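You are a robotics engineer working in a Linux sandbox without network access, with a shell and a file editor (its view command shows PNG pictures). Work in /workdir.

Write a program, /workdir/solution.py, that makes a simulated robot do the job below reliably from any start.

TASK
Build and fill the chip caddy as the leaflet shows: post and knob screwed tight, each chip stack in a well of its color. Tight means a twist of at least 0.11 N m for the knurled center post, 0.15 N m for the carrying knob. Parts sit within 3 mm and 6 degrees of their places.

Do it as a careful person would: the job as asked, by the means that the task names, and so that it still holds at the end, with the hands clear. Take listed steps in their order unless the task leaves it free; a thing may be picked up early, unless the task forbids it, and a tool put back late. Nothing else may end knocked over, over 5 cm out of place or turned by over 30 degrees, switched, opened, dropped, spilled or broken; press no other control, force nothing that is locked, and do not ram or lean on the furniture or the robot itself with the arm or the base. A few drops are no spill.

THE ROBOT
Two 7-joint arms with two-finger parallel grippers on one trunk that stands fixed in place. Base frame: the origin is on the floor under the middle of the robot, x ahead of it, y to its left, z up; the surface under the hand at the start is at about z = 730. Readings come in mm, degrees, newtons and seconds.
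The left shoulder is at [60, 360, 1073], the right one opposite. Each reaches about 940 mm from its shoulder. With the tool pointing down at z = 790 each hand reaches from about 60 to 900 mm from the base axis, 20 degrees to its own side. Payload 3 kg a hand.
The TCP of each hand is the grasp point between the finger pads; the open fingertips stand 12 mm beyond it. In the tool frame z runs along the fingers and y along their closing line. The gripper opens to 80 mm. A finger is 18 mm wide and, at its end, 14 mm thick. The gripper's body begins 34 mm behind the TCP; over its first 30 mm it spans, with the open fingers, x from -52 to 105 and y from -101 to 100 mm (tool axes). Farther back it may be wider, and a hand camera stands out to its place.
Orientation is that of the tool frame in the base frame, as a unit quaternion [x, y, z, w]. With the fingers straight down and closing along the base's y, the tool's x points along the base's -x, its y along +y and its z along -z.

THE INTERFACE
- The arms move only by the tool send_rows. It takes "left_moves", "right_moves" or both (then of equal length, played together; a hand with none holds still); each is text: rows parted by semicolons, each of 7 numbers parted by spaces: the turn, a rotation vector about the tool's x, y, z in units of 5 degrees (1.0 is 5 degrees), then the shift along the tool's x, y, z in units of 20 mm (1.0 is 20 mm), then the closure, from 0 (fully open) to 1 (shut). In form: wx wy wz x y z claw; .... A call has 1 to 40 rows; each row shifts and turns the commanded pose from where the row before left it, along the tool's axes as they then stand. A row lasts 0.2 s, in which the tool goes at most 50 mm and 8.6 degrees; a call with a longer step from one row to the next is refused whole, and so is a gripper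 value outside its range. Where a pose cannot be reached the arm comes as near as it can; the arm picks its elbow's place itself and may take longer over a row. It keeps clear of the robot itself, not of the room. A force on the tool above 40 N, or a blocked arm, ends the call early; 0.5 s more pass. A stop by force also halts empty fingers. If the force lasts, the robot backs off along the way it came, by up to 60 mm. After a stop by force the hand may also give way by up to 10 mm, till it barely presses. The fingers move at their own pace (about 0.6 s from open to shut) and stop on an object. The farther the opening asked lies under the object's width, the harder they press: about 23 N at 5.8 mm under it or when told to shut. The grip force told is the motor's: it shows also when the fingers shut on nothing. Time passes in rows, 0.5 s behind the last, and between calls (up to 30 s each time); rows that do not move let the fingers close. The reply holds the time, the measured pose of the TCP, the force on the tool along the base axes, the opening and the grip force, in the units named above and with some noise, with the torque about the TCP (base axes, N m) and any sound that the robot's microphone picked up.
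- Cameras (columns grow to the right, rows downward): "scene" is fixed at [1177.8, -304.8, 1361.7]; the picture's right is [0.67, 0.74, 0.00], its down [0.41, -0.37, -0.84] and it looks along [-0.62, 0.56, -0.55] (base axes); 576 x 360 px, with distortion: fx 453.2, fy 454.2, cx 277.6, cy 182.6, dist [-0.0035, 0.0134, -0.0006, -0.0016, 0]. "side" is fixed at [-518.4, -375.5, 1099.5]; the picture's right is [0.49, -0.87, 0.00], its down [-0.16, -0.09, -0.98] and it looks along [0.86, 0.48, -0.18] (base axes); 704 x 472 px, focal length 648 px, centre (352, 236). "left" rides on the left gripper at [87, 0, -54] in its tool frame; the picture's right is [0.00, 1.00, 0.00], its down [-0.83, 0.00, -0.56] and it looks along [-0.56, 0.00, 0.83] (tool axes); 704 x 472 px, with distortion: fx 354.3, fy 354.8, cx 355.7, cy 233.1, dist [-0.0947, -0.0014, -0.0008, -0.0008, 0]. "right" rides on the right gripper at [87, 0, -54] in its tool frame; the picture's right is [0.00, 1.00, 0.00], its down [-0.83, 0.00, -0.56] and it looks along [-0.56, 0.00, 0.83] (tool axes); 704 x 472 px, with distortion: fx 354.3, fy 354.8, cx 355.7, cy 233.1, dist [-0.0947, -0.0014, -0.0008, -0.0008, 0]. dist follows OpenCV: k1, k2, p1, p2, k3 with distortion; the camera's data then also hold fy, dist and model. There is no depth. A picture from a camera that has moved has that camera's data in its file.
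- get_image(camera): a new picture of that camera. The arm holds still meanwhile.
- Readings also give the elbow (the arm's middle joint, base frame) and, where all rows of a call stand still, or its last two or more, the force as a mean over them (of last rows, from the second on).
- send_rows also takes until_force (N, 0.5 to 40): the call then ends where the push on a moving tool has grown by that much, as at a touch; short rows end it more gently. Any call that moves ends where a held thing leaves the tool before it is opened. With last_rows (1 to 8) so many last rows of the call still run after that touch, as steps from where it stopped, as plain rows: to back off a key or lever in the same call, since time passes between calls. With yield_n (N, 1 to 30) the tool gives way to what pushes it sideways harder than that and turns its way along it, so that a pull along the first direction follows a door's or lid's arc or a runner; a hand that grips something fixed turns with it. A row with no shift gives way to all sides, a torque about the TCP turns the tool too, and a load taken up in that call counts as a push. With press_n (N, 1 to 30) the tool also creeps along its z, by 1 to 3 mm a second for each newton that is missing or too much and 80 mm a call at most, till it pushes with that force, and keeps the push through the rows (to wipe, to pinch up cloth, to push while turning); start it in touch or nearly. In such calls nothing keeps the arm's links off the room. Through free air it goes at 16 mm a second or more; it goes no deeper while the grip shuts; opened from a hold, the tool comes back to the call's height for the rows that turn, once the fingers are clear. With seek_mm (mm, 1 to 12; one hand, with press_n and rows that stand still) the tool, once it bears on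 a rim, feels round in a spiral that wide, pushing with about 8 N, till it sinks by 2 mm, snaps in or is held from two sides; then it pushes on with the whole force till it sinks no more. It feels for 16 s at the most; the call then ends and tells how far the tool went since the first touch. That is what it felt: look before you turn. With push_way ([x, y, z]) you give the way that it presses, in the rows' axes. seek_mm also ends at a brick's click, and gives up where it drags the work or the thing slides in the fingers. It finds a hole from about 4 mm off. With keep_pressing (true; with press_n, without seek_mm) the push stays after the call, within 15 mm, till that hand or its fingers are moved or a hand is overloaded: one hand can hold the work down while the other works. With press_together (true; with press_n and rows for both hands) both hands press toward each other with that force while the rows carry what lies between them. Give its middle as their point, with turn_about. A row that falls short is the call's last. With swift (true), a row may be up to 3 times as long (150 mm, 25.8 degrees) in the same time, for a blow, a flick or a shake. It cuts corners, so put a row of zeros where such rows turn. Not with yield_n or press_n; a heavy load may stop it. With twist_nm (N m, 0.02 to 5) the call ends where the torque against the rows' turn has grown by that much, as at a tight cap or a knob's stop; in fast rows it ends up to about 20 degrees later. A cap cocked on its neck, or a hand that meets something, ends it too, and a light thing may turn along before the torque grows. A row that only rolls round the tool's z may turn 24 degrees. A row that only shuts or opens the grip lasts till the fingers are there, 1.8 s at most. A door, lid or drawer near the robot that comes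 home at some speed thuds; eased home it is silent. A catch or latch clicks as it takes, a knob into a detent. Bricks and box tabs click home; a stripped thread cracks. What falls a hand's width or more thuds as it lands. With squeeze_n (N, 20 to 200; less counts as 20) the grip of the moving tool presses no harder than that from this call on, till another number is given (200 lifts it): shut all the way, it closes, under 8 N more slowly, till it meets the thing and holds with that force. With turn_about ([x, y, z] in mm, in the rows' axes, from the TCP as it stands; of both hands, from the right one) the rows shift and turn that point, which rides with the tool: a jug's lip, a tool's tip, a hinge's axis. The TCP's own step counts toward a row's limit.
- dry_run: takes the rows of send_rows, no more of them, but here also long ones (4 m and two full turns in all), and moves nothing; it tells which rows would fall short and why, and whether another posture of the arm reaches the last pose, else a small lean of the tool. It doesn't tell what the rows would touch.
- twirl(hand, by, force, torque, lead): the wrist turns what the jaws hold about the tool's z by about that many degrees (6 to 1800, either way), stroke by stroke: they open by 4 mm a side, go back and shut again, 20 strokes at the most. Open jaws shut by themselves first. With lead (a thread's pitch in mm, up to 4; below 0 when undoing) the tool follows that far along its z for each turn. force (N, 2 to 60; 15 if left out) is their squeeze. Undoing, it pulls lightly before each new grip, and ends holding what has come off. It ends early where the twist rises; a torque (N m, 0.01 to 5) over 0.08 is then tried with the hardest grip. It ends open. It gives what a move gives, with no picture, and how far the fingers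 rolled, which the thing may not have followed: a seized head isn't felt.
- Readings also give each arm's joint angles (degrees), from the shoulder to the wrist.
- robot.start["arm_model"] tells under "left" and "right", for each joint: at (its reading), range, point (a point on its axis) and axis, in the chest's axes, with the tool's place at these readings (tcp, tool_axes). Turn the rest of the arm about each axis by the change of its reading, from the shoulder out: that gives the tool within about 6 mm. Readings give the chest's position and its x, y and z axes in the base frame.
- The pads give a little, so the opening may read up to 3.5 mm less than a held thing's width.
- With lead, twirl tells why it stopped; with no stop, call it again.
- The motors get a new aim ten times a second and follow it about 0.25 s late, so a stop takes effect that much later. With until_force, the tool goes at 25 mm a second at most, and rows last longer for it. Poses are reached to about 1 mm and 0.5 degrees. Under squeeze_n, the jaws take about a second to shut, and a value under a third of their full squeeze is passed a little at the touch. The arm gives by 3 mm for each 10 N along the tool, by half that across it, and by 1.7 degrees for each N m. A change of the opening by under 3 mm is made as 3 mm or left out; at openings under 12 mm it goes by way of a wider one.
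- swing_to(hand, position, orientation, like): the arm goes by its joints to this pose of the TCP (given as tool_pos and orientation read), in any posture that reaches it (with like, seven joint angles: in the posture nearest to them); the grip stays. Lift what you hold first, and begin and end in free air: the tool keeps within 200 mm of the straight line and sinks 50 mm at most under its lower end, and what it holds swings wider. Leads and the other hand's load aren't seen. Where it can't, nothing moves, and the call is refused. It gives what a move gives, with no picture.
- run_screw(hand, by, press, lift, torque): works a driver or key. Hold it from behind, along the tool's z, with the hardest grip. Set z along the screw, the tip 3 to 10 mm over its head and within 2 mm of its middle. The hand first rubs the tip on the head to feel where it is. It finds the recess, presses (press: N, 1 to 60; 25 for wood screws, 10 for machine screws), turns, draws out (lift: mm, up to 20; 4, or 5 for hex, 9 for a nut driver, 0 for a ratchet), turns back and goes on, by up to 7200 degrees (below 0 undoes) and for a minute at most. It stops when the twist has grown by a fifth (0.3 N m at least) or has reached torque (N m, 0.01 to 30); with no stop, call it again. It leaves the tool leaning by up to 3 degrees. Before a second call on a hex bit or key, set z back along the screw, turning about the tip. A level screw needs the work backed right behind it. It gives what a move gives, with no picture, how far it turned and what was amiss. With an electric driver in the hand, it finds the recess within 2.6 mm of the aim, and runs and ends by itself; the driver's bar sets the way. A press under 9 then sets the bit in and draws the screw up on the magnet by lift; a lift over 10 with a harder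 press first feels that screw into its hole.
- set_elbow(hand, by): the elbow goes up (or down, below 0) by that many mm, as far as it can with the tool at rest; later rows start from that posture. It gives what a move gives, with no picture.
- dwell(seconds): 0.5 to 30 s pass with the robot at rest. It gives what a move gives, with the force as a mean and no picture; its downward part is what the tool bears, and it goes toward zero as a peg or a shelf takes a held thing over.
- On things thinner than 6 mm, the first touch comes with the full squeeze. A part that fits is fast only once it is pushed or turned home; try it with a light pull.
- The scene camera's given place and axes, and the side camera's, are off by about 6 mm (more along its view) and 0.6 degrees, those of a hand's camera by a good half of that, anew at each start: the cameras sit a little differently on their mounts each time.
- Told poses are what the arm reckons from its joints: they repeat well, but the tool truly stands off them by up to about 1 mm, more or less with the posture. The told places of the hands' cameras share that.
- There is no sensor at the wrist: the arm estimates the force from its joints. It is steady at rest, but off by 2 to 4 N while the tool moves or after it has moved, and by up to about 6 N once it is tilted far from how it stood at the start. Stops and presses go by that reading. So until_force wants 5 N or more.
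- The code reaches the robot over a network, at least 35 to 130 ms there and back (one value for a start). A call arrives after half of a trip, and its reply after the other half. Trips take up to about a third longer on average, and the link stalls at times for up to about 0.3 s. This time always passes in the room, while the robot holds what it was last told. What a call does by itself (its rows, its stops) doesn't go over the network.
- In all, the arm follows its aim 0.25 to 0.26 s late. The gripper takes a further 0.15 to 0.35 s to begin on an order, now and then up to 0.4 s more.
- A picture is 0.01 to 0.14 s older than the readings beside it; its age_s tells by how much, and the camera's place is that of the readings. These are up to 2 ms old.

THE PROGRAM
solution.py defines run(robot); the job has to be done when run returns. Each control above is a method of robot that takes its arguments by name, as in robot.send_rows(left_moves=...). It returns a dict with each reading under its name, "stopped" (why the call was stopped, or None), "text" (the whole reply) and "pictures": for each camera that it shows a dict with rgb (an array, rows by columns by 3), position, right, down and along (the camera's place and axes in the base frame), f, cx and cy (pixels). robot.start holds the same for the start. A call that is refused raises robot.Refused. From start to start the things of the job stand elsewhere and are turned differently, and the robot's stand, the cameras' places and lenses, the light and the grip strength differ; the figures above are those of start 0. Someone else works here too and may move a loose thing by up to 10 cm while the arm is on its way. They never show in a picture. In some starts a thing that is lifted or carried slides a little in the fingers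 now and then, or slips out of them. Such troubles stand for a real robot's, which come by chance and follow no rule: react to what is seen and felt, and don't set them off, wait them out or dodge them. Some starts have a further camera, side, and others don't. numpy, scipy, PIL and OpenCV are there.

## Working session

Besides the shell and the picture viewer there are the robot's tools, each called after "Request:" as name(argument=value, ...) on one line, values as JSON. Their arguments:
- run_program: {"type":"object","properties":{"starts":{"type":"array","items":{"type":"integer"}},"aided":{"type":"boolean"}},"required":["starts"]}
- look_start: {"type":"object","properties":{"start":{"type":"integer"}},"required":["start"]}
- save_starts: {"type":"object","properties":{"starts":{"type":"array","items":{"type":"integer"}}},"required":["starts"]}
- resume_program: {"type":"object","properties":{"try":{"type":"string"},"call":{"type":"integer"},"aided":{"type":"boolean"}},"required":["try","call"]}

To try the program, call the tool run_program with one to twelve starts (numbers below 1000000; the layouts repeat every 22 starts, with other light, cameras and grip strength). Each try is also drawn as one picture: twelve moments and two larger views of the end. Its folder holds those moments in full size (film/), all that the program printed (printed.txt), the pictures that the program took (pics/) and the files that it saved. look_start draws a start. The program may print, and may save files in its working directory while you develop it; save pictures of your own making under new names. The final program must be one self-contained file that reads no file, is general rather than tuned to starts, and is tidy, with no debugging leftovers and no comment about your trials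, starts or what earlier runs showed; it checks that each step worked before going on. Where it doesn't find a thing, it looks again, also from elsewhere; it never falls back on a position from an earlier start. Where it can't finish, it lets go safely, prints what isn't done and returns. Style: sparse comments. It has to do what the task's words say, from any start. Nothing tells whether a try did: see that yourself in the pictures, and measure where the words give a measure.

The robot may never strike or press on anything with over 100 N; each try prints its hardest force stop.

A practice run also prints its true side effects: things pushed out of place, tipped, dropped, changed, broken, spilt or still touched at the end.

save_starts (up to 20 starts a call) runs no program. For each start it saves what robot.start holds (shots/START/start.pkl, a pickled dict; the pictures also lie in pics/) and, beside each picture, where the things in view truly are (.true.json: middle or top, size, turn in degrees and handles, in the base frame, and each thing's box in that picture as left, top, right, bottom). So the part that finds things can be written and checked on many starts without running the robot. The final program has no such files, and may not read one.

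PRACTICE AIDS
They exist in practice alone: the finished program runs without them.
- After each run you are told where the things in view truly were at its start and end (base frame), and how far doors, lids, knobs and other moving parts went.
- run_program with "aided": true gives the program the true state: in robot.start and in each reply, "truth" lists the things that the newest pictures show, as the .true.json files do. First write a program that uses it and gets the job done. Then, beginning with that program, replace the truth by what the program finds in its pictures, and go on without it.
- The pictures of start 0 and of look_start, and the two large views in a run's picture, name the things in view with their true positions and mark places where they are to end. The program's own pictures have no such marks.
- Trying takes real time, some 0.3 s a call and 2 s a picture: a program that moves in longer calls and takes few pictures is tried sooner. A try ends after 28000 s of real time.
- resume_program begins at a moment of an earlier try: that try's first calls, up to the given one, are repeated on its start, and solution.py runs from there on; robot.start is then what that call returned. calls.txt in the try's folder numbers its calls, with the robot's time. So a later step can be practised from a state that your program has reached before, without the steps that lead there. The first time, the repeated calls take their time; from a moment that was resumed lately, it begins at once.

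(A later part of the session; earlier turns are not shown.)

View /workdir/v/scenes0.png

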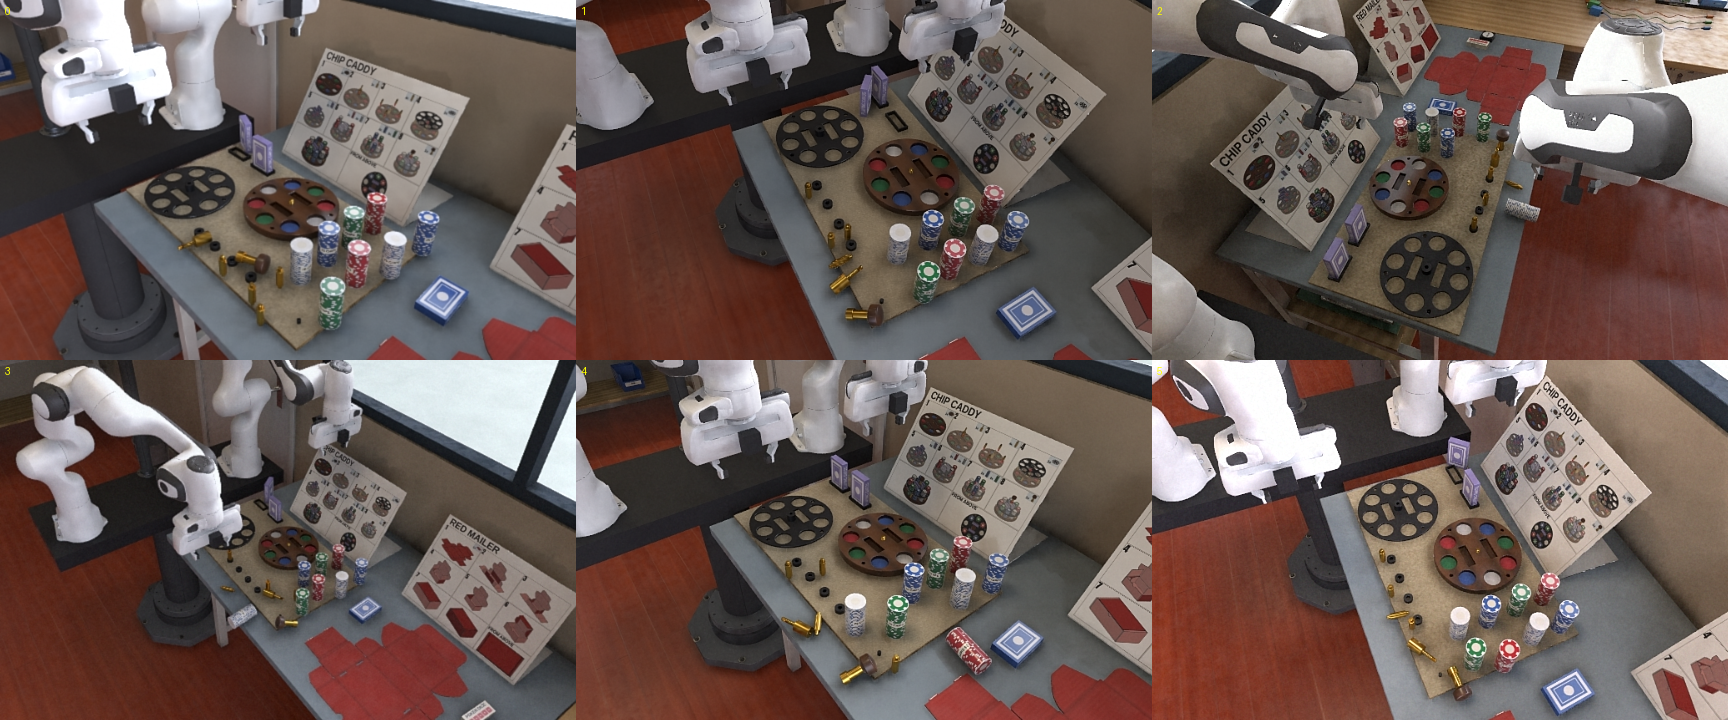

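View /workdir/v/scenes1.png

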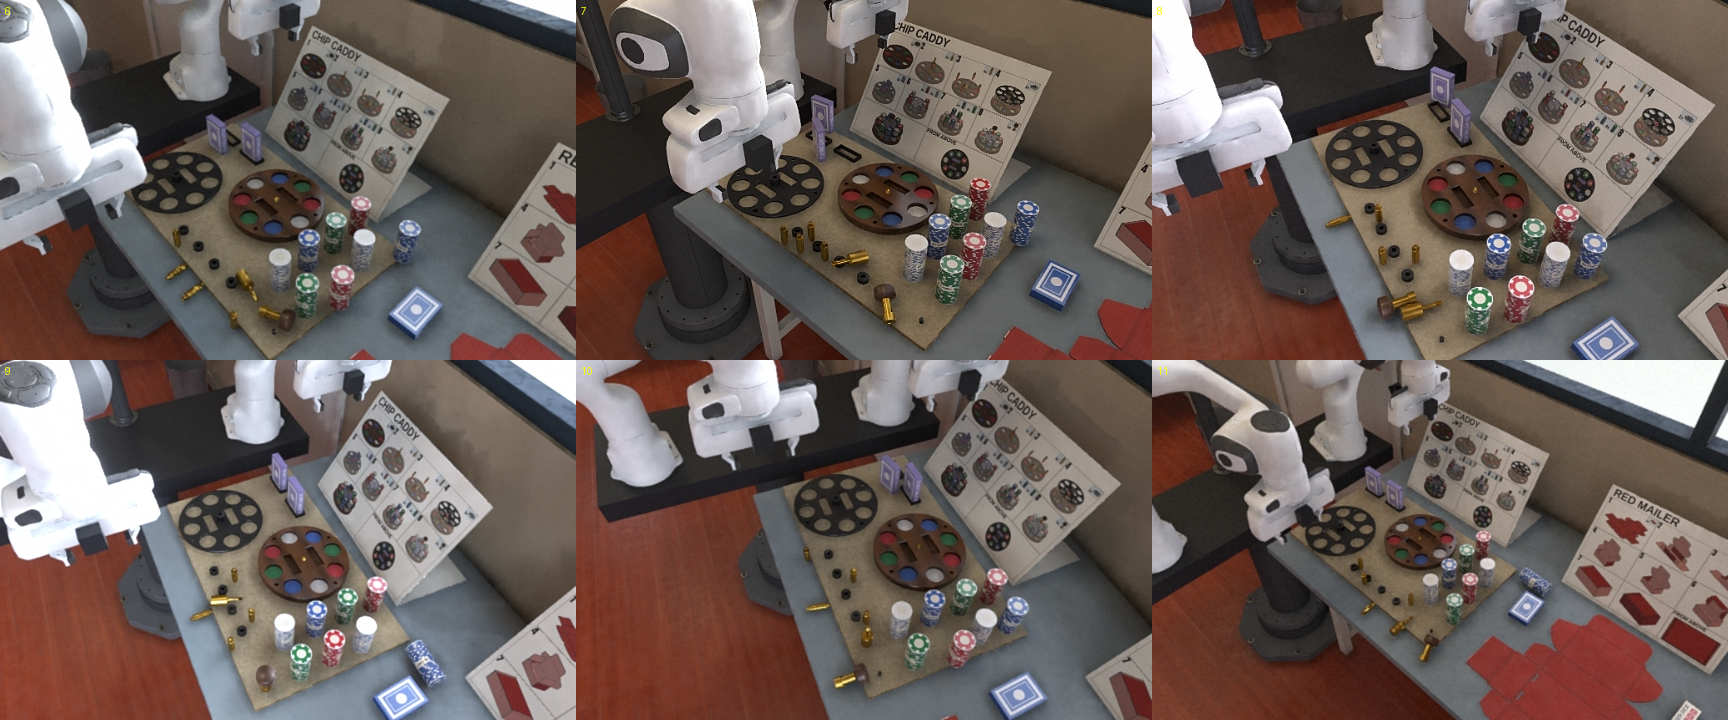

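View /workdir/v/scenes2.png

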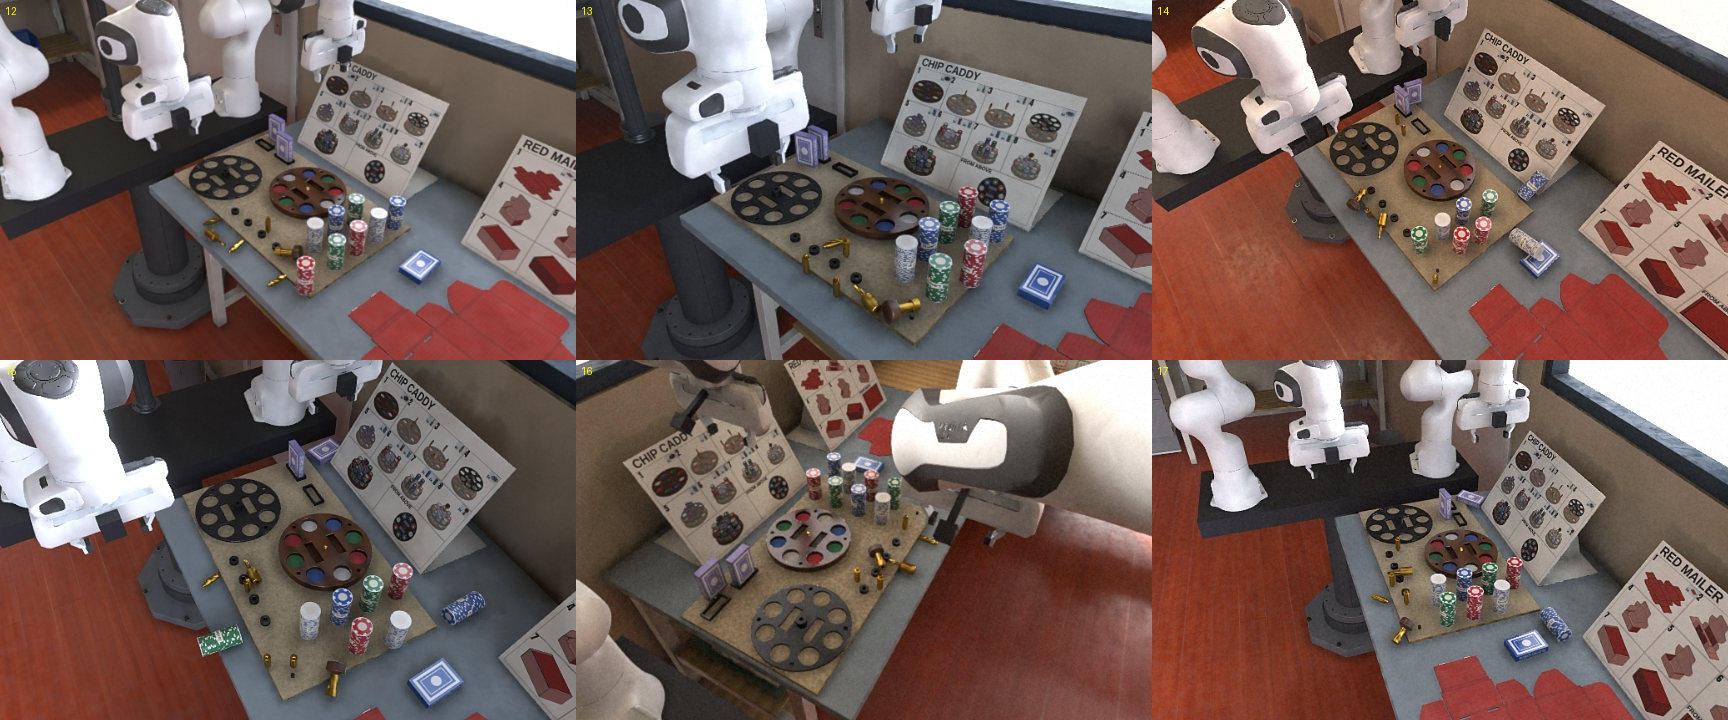

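View /workdir/v/scenes3.png

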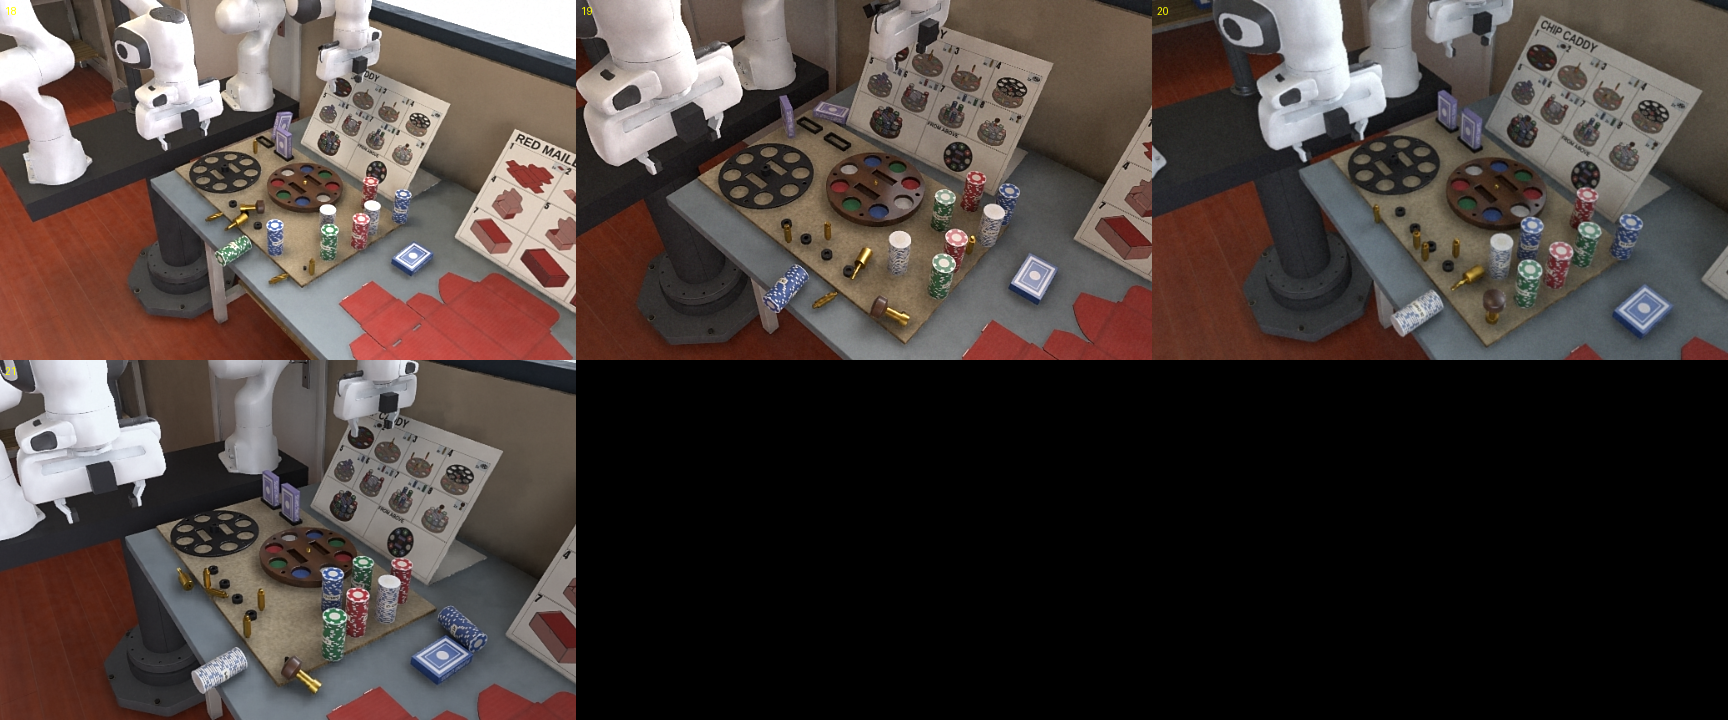

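```bash
cd /workdir; mkdir -p dev; cat > solution.py <<'E'
import numpy as np, os, sys, time, json
from scipy.spatial.transform import Rotation as Rot
CAM=np.array([87,0,-54.]); 
CR=np.array([[0,1,0],[-0.8266,0,-0.5628],[-0.5628,0,0.8266]]).T
class A:
    def __init__(s,robot): s.r=robot; s.last=robot.start; s.claw={'left':0,'right':0}
    def pose(s,h): return np.array(s.last[h+'_tool_pos']),Rot.from_quat(s.last[h+'_orientation']).as_matrix()
    def go(s,h,p,R):
        p0,R0=s.pose(h)
        rv=Rot.from_matrix(R0.T@R).as_rotvec()
        n=int(max(np.linalg.norm(p-p0)/35,np.degrees(np.linalg.norm(rv))/7,1))+1
        rows=[];Rc=R0
        for i in range(n):
            d=Rc.T@((p-p0)/n); rows.append(' '.join('%.5f'%v for v in [*(np.degrees(rv)/n/5),*(d/20),s.claw[h]]))
            Rc=Rc@Rot.from_rotvec(rv/n).as_matrix()
        t=time.time()
        s.last=s.r.send_rows(**{h+'_moves':';'.join(rows)})
        p1,R1=s.pose(h)
        print('go',h,p.round(1),'err',(p1-p).round(2),np.degrees(Rot.from_matrix(R.T@R1).as_rotvec()).round(2),s.last['stopped'],list(s.last.get('pictures',{})),round(time.time()-t,2))
    def look(s,h,c,t,up):
        c=np.array(c,float);a=np.array(t,float)-c;a/=np.linalg.norm(a)
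        r=np.cross(a,up);r/=np.linalg.norm(r);d=np.cross(a,r)
        R=np.array([r,d,a]).T@CR.T
        R=Rot.from_matrix(R).as_matrix()
        s.go(h,c-R@CAM,R)
        t0=time.time()
        o=s.r.get_image(camera=h); print('img',round(time.time()-t0,2))
        return o
def run(robot):
    print(os.getcwd(),os.path.exists('/workdir/dev'),sys.version, os.cpu_count())
    print(json.dumps(robot.start.get('truth'))[:300])
    a=A(robot)
    o=a.look('left',[560,300,1060],[560,520,890],[-1,0,0])
    print(o['text']); print(list(o))
    print(a.last['text'])
    a.look('left',[480,360,1040],[480,520,920],[-1,0,0])
    a.look('left',[640,360,1040],[640,520,920],[-1,0,0])
    a.look('left',[640,330,980],[640,480,850],[-1,0,0])
    a.look('left',[480,330,980],[480,480,850],[-1,0,0])
    a.look('left',[500,255,930],[588,255,755],[-1,0,0])
    a.look('left',[420,330,1100],[588,330,755],[-1,0,0])
    a.look('right',[300,100,920],[370,127,750],[-1,0,0])
    a.look('right',[460,20,860],[540,20,750],[-1,0,0])
    a.look('right',[580,30,870],[660,30,750],[-1,0,0])
    o=a.look('right',[640,30,880],[740,30,750],[-1,0,0])
    print(json.dumps(o.get('truth')))
E
```

```text
(no output)
```

Request:
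run_program(starts=[0], aided=true)

```text
start 0: the program ran to its end; ended at 19 s after 22 calls; force stops 0; side effects: none; picture: runs/003_start0/film.png
truly, at the start (base frame, mm): caddy base middle [588.0, 255.0, 755.0], turned 0.0 degrees; brass pillar middle [779.0, 6.0, 755.0], turned 14.0 degrees; brass pillar middle [650.0, 22.0, 764.0], turned 3.0 degrees; brass pillar middle [740.0, 20.0, 764.0], turned -178.0 degrees; brass pillar middle [743.0, 82.0, 764.0], turned 49.0 degrees; guide plate middle [370.0, 127.0, 751.0], turned 0.0 degrees; white chip stack middle [852.0, 267.0, 780.0], turned -54.0 degrees; red chip stack middle [751.0, 343.0, 780.0], turned 47.0 degrees; green chip stack middle [855.0, 96.0, 780.0], turned 84.0 degrees; blue chip stack middle [751.0, 199.0, 780.0], turned 141.0 degrees; white chip stack middle [751.0, 127.0, 780.0], turned -172.0 degrees; red chip stack middle [824.0, 199.0, 780.0], turned -125.0 degrees; green chip stack middle [751.0, 271.0, 780.0], turned -78.0 degrees; blue chip stack middle [857.0, 367.0, 780.0], turned -3.0 degrees; purple card deck middle [295.0, 358.0, 783.0], turned 157.0 degrees; purple card deck middle [411.0, 320.0, 783.0], turned 0.0 degrees
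truly, at the end (base frame, mm): caddy base middle [588.0, 255.0, 755.0], turned 0.0 degrees; brass pillar middle [779.0, 6.0, 755.0], turned 14.0 degrees; brass pillar middle [650.0, 22.0, 764.0], turned 3.0 degrees; brass pillar middle [740.0, 20.0, 764.0], turned -178.0 degrees; brass pillar middle [743.0, 82.0, 764.0], turned 49.0 degrees; guide plate middle [370.0, 127.0, 751.0], turned 0.0 degrees; white chip stack middle [852.0, 267.0, 780.0], turned -54.0 degrees; red chip stack middle [751.0, 343.0, 780.0], turned 47.0 degrees; green chip stack middle [855.0, 96.0, 780.0], turned 84.0 degrees; blue chip stack middle [751.0, 199.0, 780.0], turned 141.0 degrees; white chip stack middle [751.0, 127.0, 780.0], turned -172.0 degrees; red chip stack middle [824.0, 199.0, 780.0], turned -125.0 degrees; green chip stack middle [751.0, 271.0, 780.0], turned -78.0 degrees; blue chip stack middle [857.0, 367.0, 780.0], turned -3.0 degrees; purple card deck middle [295.0, 358.0, 783.0], turned 157.0 degrees; purple card deck middle [411.0, 320.0, 783.0], turned 0.0 degrees
 [] 1.72
img 1.72
go right [666.5  30.  815.2] err [-0.77  0.    0.45] [ 0.34 -0.22 -0.11] None [] 1.46
img 1.36
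go right [730.   30.  831.1] err [ 1.02 -0.1   0.27] [-0.01  0.34 -0.23] None [] 0.94
img 1.29
[{"name": "caddy base", "centre": [588.0, 255.0, 755.0], "size": [216.0, 216.0, 33.0], "yaw": 0.0, "tilt": 0, "foot_top_z": [739.0, 772.0]}, {"name": "brass pillar", "centre": [779.0, 6.0, 755.0], "size": [14.0, 14.0, 51.0], "yaw": 14.0, "tilt": 0, "foot_top_z": [730.0, 781.0]}, {"name": "brass pillar", "centre": [650.0, 22.0, 764.0], "size": [14.0, 14.0, 51.0], "yaw": 3.0, "tilt": 0, "foot_top_z": [739.0, 790.0]}, {"name": "brass pillar", "centre": [740.0, 20.0, 764.0], "size": [14.0, 14.0, 51.0], "yaw": -178.0, "tilt": 0, "foot_top_z": [739.0, 790.0]}, {"name": "brass pillar", "centre": [743.0, 82.0, 764.0], "size": [14.0, 14.0, 51.0], "yaw": 49.0, "tilt": 0, "foot_top_z": [739.0, 790.0]}, {"name": "guide plate", "centre": [370.0, 127.0, 751.0], "size": [214.0, 214.0, 24.0], "yaw": 0.0, "tilt": 0, "foot_top_z": [739.0, 763.0]}, {"name": "white chip stack", "centre": [852.0, 267.0, 780.0], "size": [39.0, 39.0, 83.0], "yaw": -54.0, "tilt": 0, "foot_top_z": [739.0, 822.0]}, {"name": "red chip stack", "centre": [751.0, 343.0, 780.0], "size": [39.0, 39.0, 83.0], "yaw": 47.0, "tilt": 0, "foot_top_z": [739.0, 822.0]}, {"name": "green chip stack", "centre": [855.0, 96.0, 780.0], "size": [39.0, 39.0, 83.0], "yaw": 84.0, "tilt": 0, "foot_top_z": [739.0, 822.0]}, {"name": "blue chip stack", "centre": [751.0, 199.0, 780.0], "size": [39.0, 39.0, 83.0], "yaw": 141.0, "tilt": 0, "foot_top_z": [739.0, 822.0]}, {"name": "white chip stack", "centre": [751.0, 127.0, 780.0], "size": [39.0, 39.0, 83.0], "yaw": -172.0, "tilt": 0, "foot_top_z": [739.0, 822.0]}, {"name": "red chip stack", "centre": [824.0, 199.0, 780.0], "size": [39.0, 39.0, 83.0], "yaw": -125.0, "tilt": 0, "foot_top_z": [739.0, 822.0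]}, {"name": "green chip stack", "centre": [751.0, 271.0, 780.0], "size": [39.0, 39.0, 83.0], "yaw": -78.0, "tilt": 0, "foot_top_z": [739.0, 822.0]}, {"name": "blue chip stack", "centre": [857.0, 367.0, 780.0], "size": [39.0, 39.0, 83.0], "yaw": -3.0, "tilt": 0, "foot_top_z": [739.0, 822.0]}, {"name": "purple card deck", "centre": [295.0, 358.0, 783.0], "size": [58.0, 18.0, 89.0], "yaw": 157.0, "tilt": 0, "foot_top_z": [739.0, 828.0]}, {"name": "purple card deck", "centre": [411.0, 320.0, 783.0], "size": [58.0, 18.0, 89.0], "yaw": 0.0, "tilt": 0, "foot_top_z": [739.0, 828.0]}]
```

```bash
cd /workdir; ls runs/003_start0 runs/003_start0/pics runs/003_start0/film; head -c 3500 runs/003_start0/printed.txt; cat runs/003_start0/calls.txt | cut -c1-200 | head -8
```

```text
runs/003_start0:
calls.txt
film
film.png
pics
printed.txt
solution.py

runs/003_start0/film:
00_0s.png
01_0s.png
02_5s.png
03_5s.png
04_5s.png
05_11s.png
06_11s.png
07_17s.png
08_17s.png
09_17s.png
10_19s.png
11_19s.png

runs/003_start0/pics:
000_left.json
000_left.png
000_right.json
000_right.png
000_scene.json
000_scene.png
000_side.json
000_side.png
002_left.json
002_left.png
004_left.json
004_left.png
007_left.json
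007_left.png
009_left.json
009_left.png
011_left.json
011_left.png
014_left.json
014_left.png
016_left.json
016_left.png
018_right.json
018_right.png
021_right.json
021_right.png
023_right.json
023_right.png
025_right.json
025_right.png
/workdir/runs/003_start0 True 3.13.15 (main, Aug  5 2026, 12:25:43) [GCC 15.3.0] 2
[{"name": "caddy base", "centre": [588.0, 255.0, 755.0], "size": [216.0, 216.0, 33.0], "yaw": 0.0, "tilt": 0, "foot_top_z": [739.0, 772.0]}, {"name": "brass pillar", "centre": [779.0, 6.0, 755.0], "size": [14.0, 14.0, 51.0], "yaw": 14.0, "tilt": 0, "foot_top_z": [730.0, 781.0]}, {"name": "brass pill
go left [ 601.5  374.1 1002.8] err [0.18 0.04 0.23] [ 0.07  0.25 -0.29] None [] 1.86
img 1.19
taken
['stopped', 'text', 'taken', 'truth', 'pictures']
time: 2.4
left_tool_pos: [601.7, 374.1, 1003.0]
left_orientation: [-0.133, 0.857, 0.421, -0.265]
left_ft_force: [-2.7, -1.0, -0.4]
left_torque: [0.2, -0.04, -0.21]
left_grip_width: 80.0
left_grip_force: 0.0
left_joint angles: [5.8, 32.6, 7.6, 88.0, -36.2, 111.0, 35.1]
left_elbow: [297.0, 325.0, 1295.1]
right_tool_pos: [482.0, -52.5, 1016.8]
right_orientation: [0.0, 1.0, 0.0, 0.001]
right_ft_force: [-2.1, 0.7, 0.9]
right_torque: [-0.09, -0.29, -0.11]
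right_grip_width: 80.0
right_grip_force: 0.1
right_joint angles: [32.1, -0.8, 4.0, 128.0, 0.0, 52.7, 36.0]
right_elbow: [123.1, -314.0, 1389.9]
left joints allow a turn about the tool's z of: [260.0, -90.0]
chest position: [-0.0, -0.0, 1073.1]
chest axes: [[1.0, 0.0, 0.0001], [0.0, 1.0, 0.0001], [-0.0001, -0.0001, 1.0]]
go left [521.5 434.9 983.8] err [-0.22  0.92 -0.64] [-0.08 -0.23  0.08] None [] 0.86
img 0.98
go left [681.5 434.9 983.8] err [-0.12  0.02  0.76] [ 0.18 -0.09  0.11] None [] 1.79
img 1.47
go left [681.5 400.7 918.7] err [ 0.48  0.47 -0.6 ] [-0.16  0.17 -0.07] None [] 1.08
img 1.17
go left [521.5 400.7 918.7] err [-0.72 -0.33 -0.9 ] [-0.18  0.03 -0.01] None [] 1.06
img 1.07
go left [579.1 255.  865. ] err [ 0.45 -0.3   1.17] [0.11 0.01 0.12] None [] 1.66
img 1.61
go left [ 498.3  330.  1034. ] err [-0.31 -0.5  -0.33] [-0.01 -0.15  0.11] None [] 1.25
img 1.17
go right [373.7 111.1 849.8] err [-0.52  0.35 -0.72] [ 0.13 -0.16  0.15] None [] 1.57
img 1.29
go right [548.6  20.  808.7] err [0.27 0.5  0.57] [-0.35  0.29 -0.11] None [] 1.72
img 1.72
go right [666.5  30.  815.2] err [-0.77  0.    0.45] [ 0.34 -0.22 -0.11] None [] 1.46
img 1.36
go right [730.   30.  831.1] err [ 1.02 -0.1   0.27] [-0.01  0.34 -0.23] None [] 0.94
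img 1.29
[{"name": "caddy base", "centre": [588.0, 255.0, 755.0], "size": [216.0, 216.0, 33.0], "yaw": 0.0, "tilt": 0, "foot_top_z": [739.0, 772.0]}, {"name": "brass pillar", "centre": [779.0, 6.0, 755.0], "size": [14.0, 14.0, 51.0], "yaw": 14.0, "tilt": 0, "foot_top_z": [730.0, 781.0]}, {"name": "brass pillar", "centre": [650.0, 22.0, 764.0], "size": [14.0, 14.0, 51.0], "yaw": 3.0, "tilt": 0, "foot_top_z": [739.0, 790.0]}, {"name": "brass pillar", "centre": [740.0, 20.0, 764.0], "size": [14.0, 14.0, 51.0], "yaw": -178.0, "tilt": 0, "foot_top_z": [739.0, 790.0]}, {"name": "brass pillar", "centre": [743.0, 82.0, 764.0], "size": [14.0, 14.0, 51.0], "yaw": 49.0, "tilt": 0, "foot_top_z": [739.0, 790.0]}, {"name": "guide plate", "centre": [370.0, 127.0, 751.0], "size": [214.0, 214.0, 24.0], "yaw": 0.0, "tilt": 0, "foot_top_z": [739.0, 763.0]}, {"name": "white chip stack", "centre": [852.0, 267.0, 780.0], "size": [39.0, 39.0, 83.0], "yaw": -54.0, "tilt": 0, "foot_top_z": [739.0, 822.0]}, {"name": "red chip stack", "centre": [751.0, 343.0, 780.0], "size": [39.0, 39.0, 83.0], "yaw": 47.0, "tilt": 0, "foot_top_z": [739.0, 822.0]}, {"name": "green chip stack", "centre": [855.0, 96.0, 780.0], "size": [39.0, 39.0, 83.0], "yaw": 84.0, "tilt": 0, "foot1 2.4 s send_rows
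2 2.5 s get_image
3 3.6 s send_rows
4 3.7 s get_image
5 5.3 s send_rows
6 5.5 s get_image
7 6.6 s send_rows
8 6.7 s get_image
```

View /workdir/runs/003_start0/film.png

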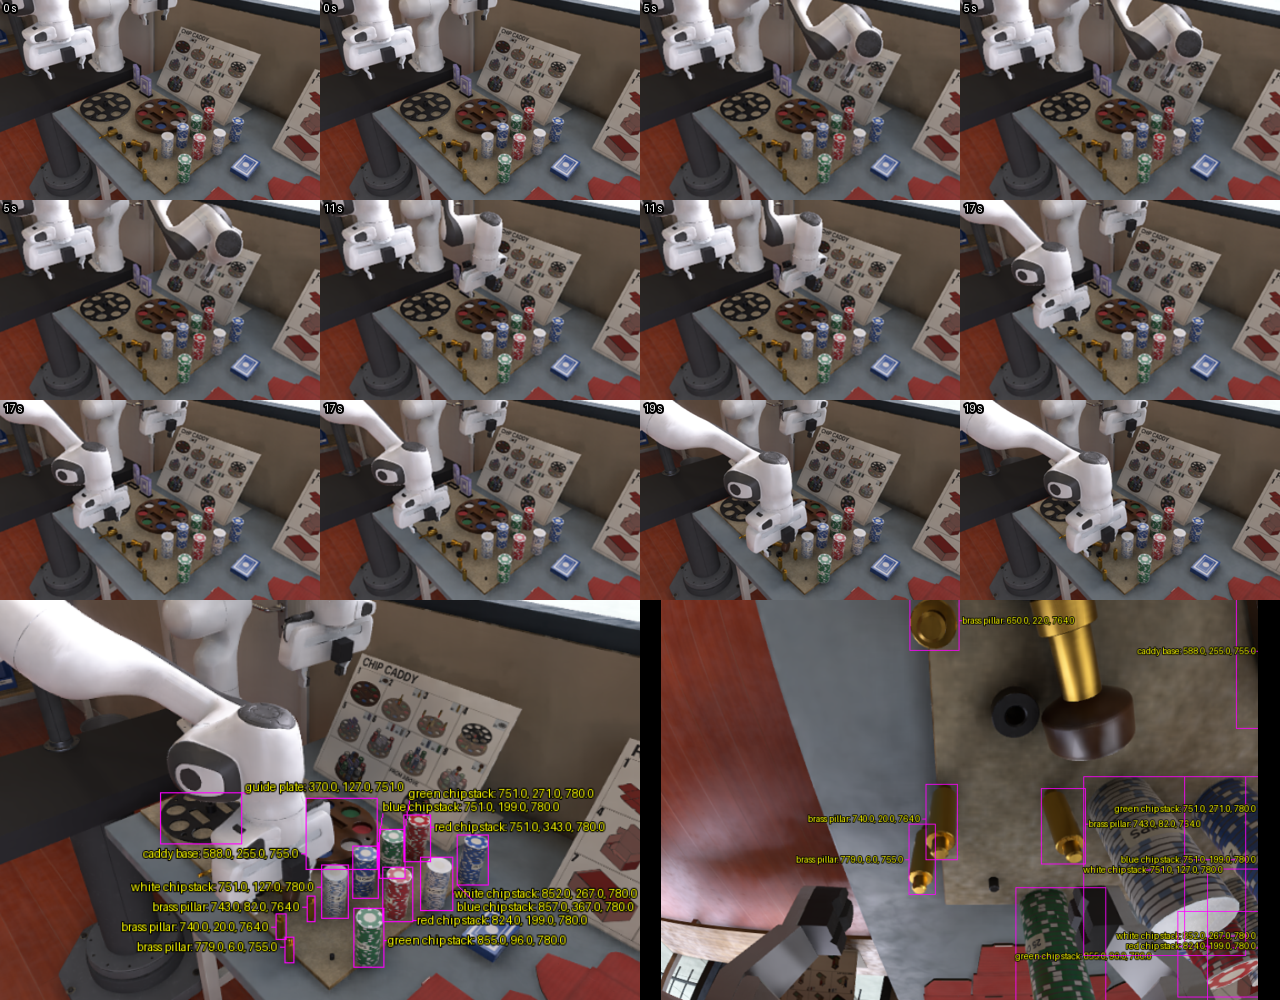

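```bash
cd /workdir; python3 -c "
from PIL import Image
d='runs/003_start0/pics/'
def m(names,out,s=1,rot=0,cols=2):
    ims=[Image.open(d+n+'.png').convert('RGB').rotate(rot,expand=True) for n in names]
    w,h=int(ims[0].width*s),int(ims[0].height*s)
    W=Image.new('RGB',(w*cols,h*((len(ims)+cols-1)//cols)))
    for i,im in enumerate(ims): W.paste(im.resize((w,h),Image.LANCZOS),((i%cols)*w,(i//cols)*h))
    W.save('v/'+out+'.png')
m(['004_left','007_left'],'a',1.6,90)
m(['011_left','009_left'],'b',1.6,90)
m(['014_left','018_right','021_right','023_right'],'c',1.2)
"
```

```text
(no output)
```

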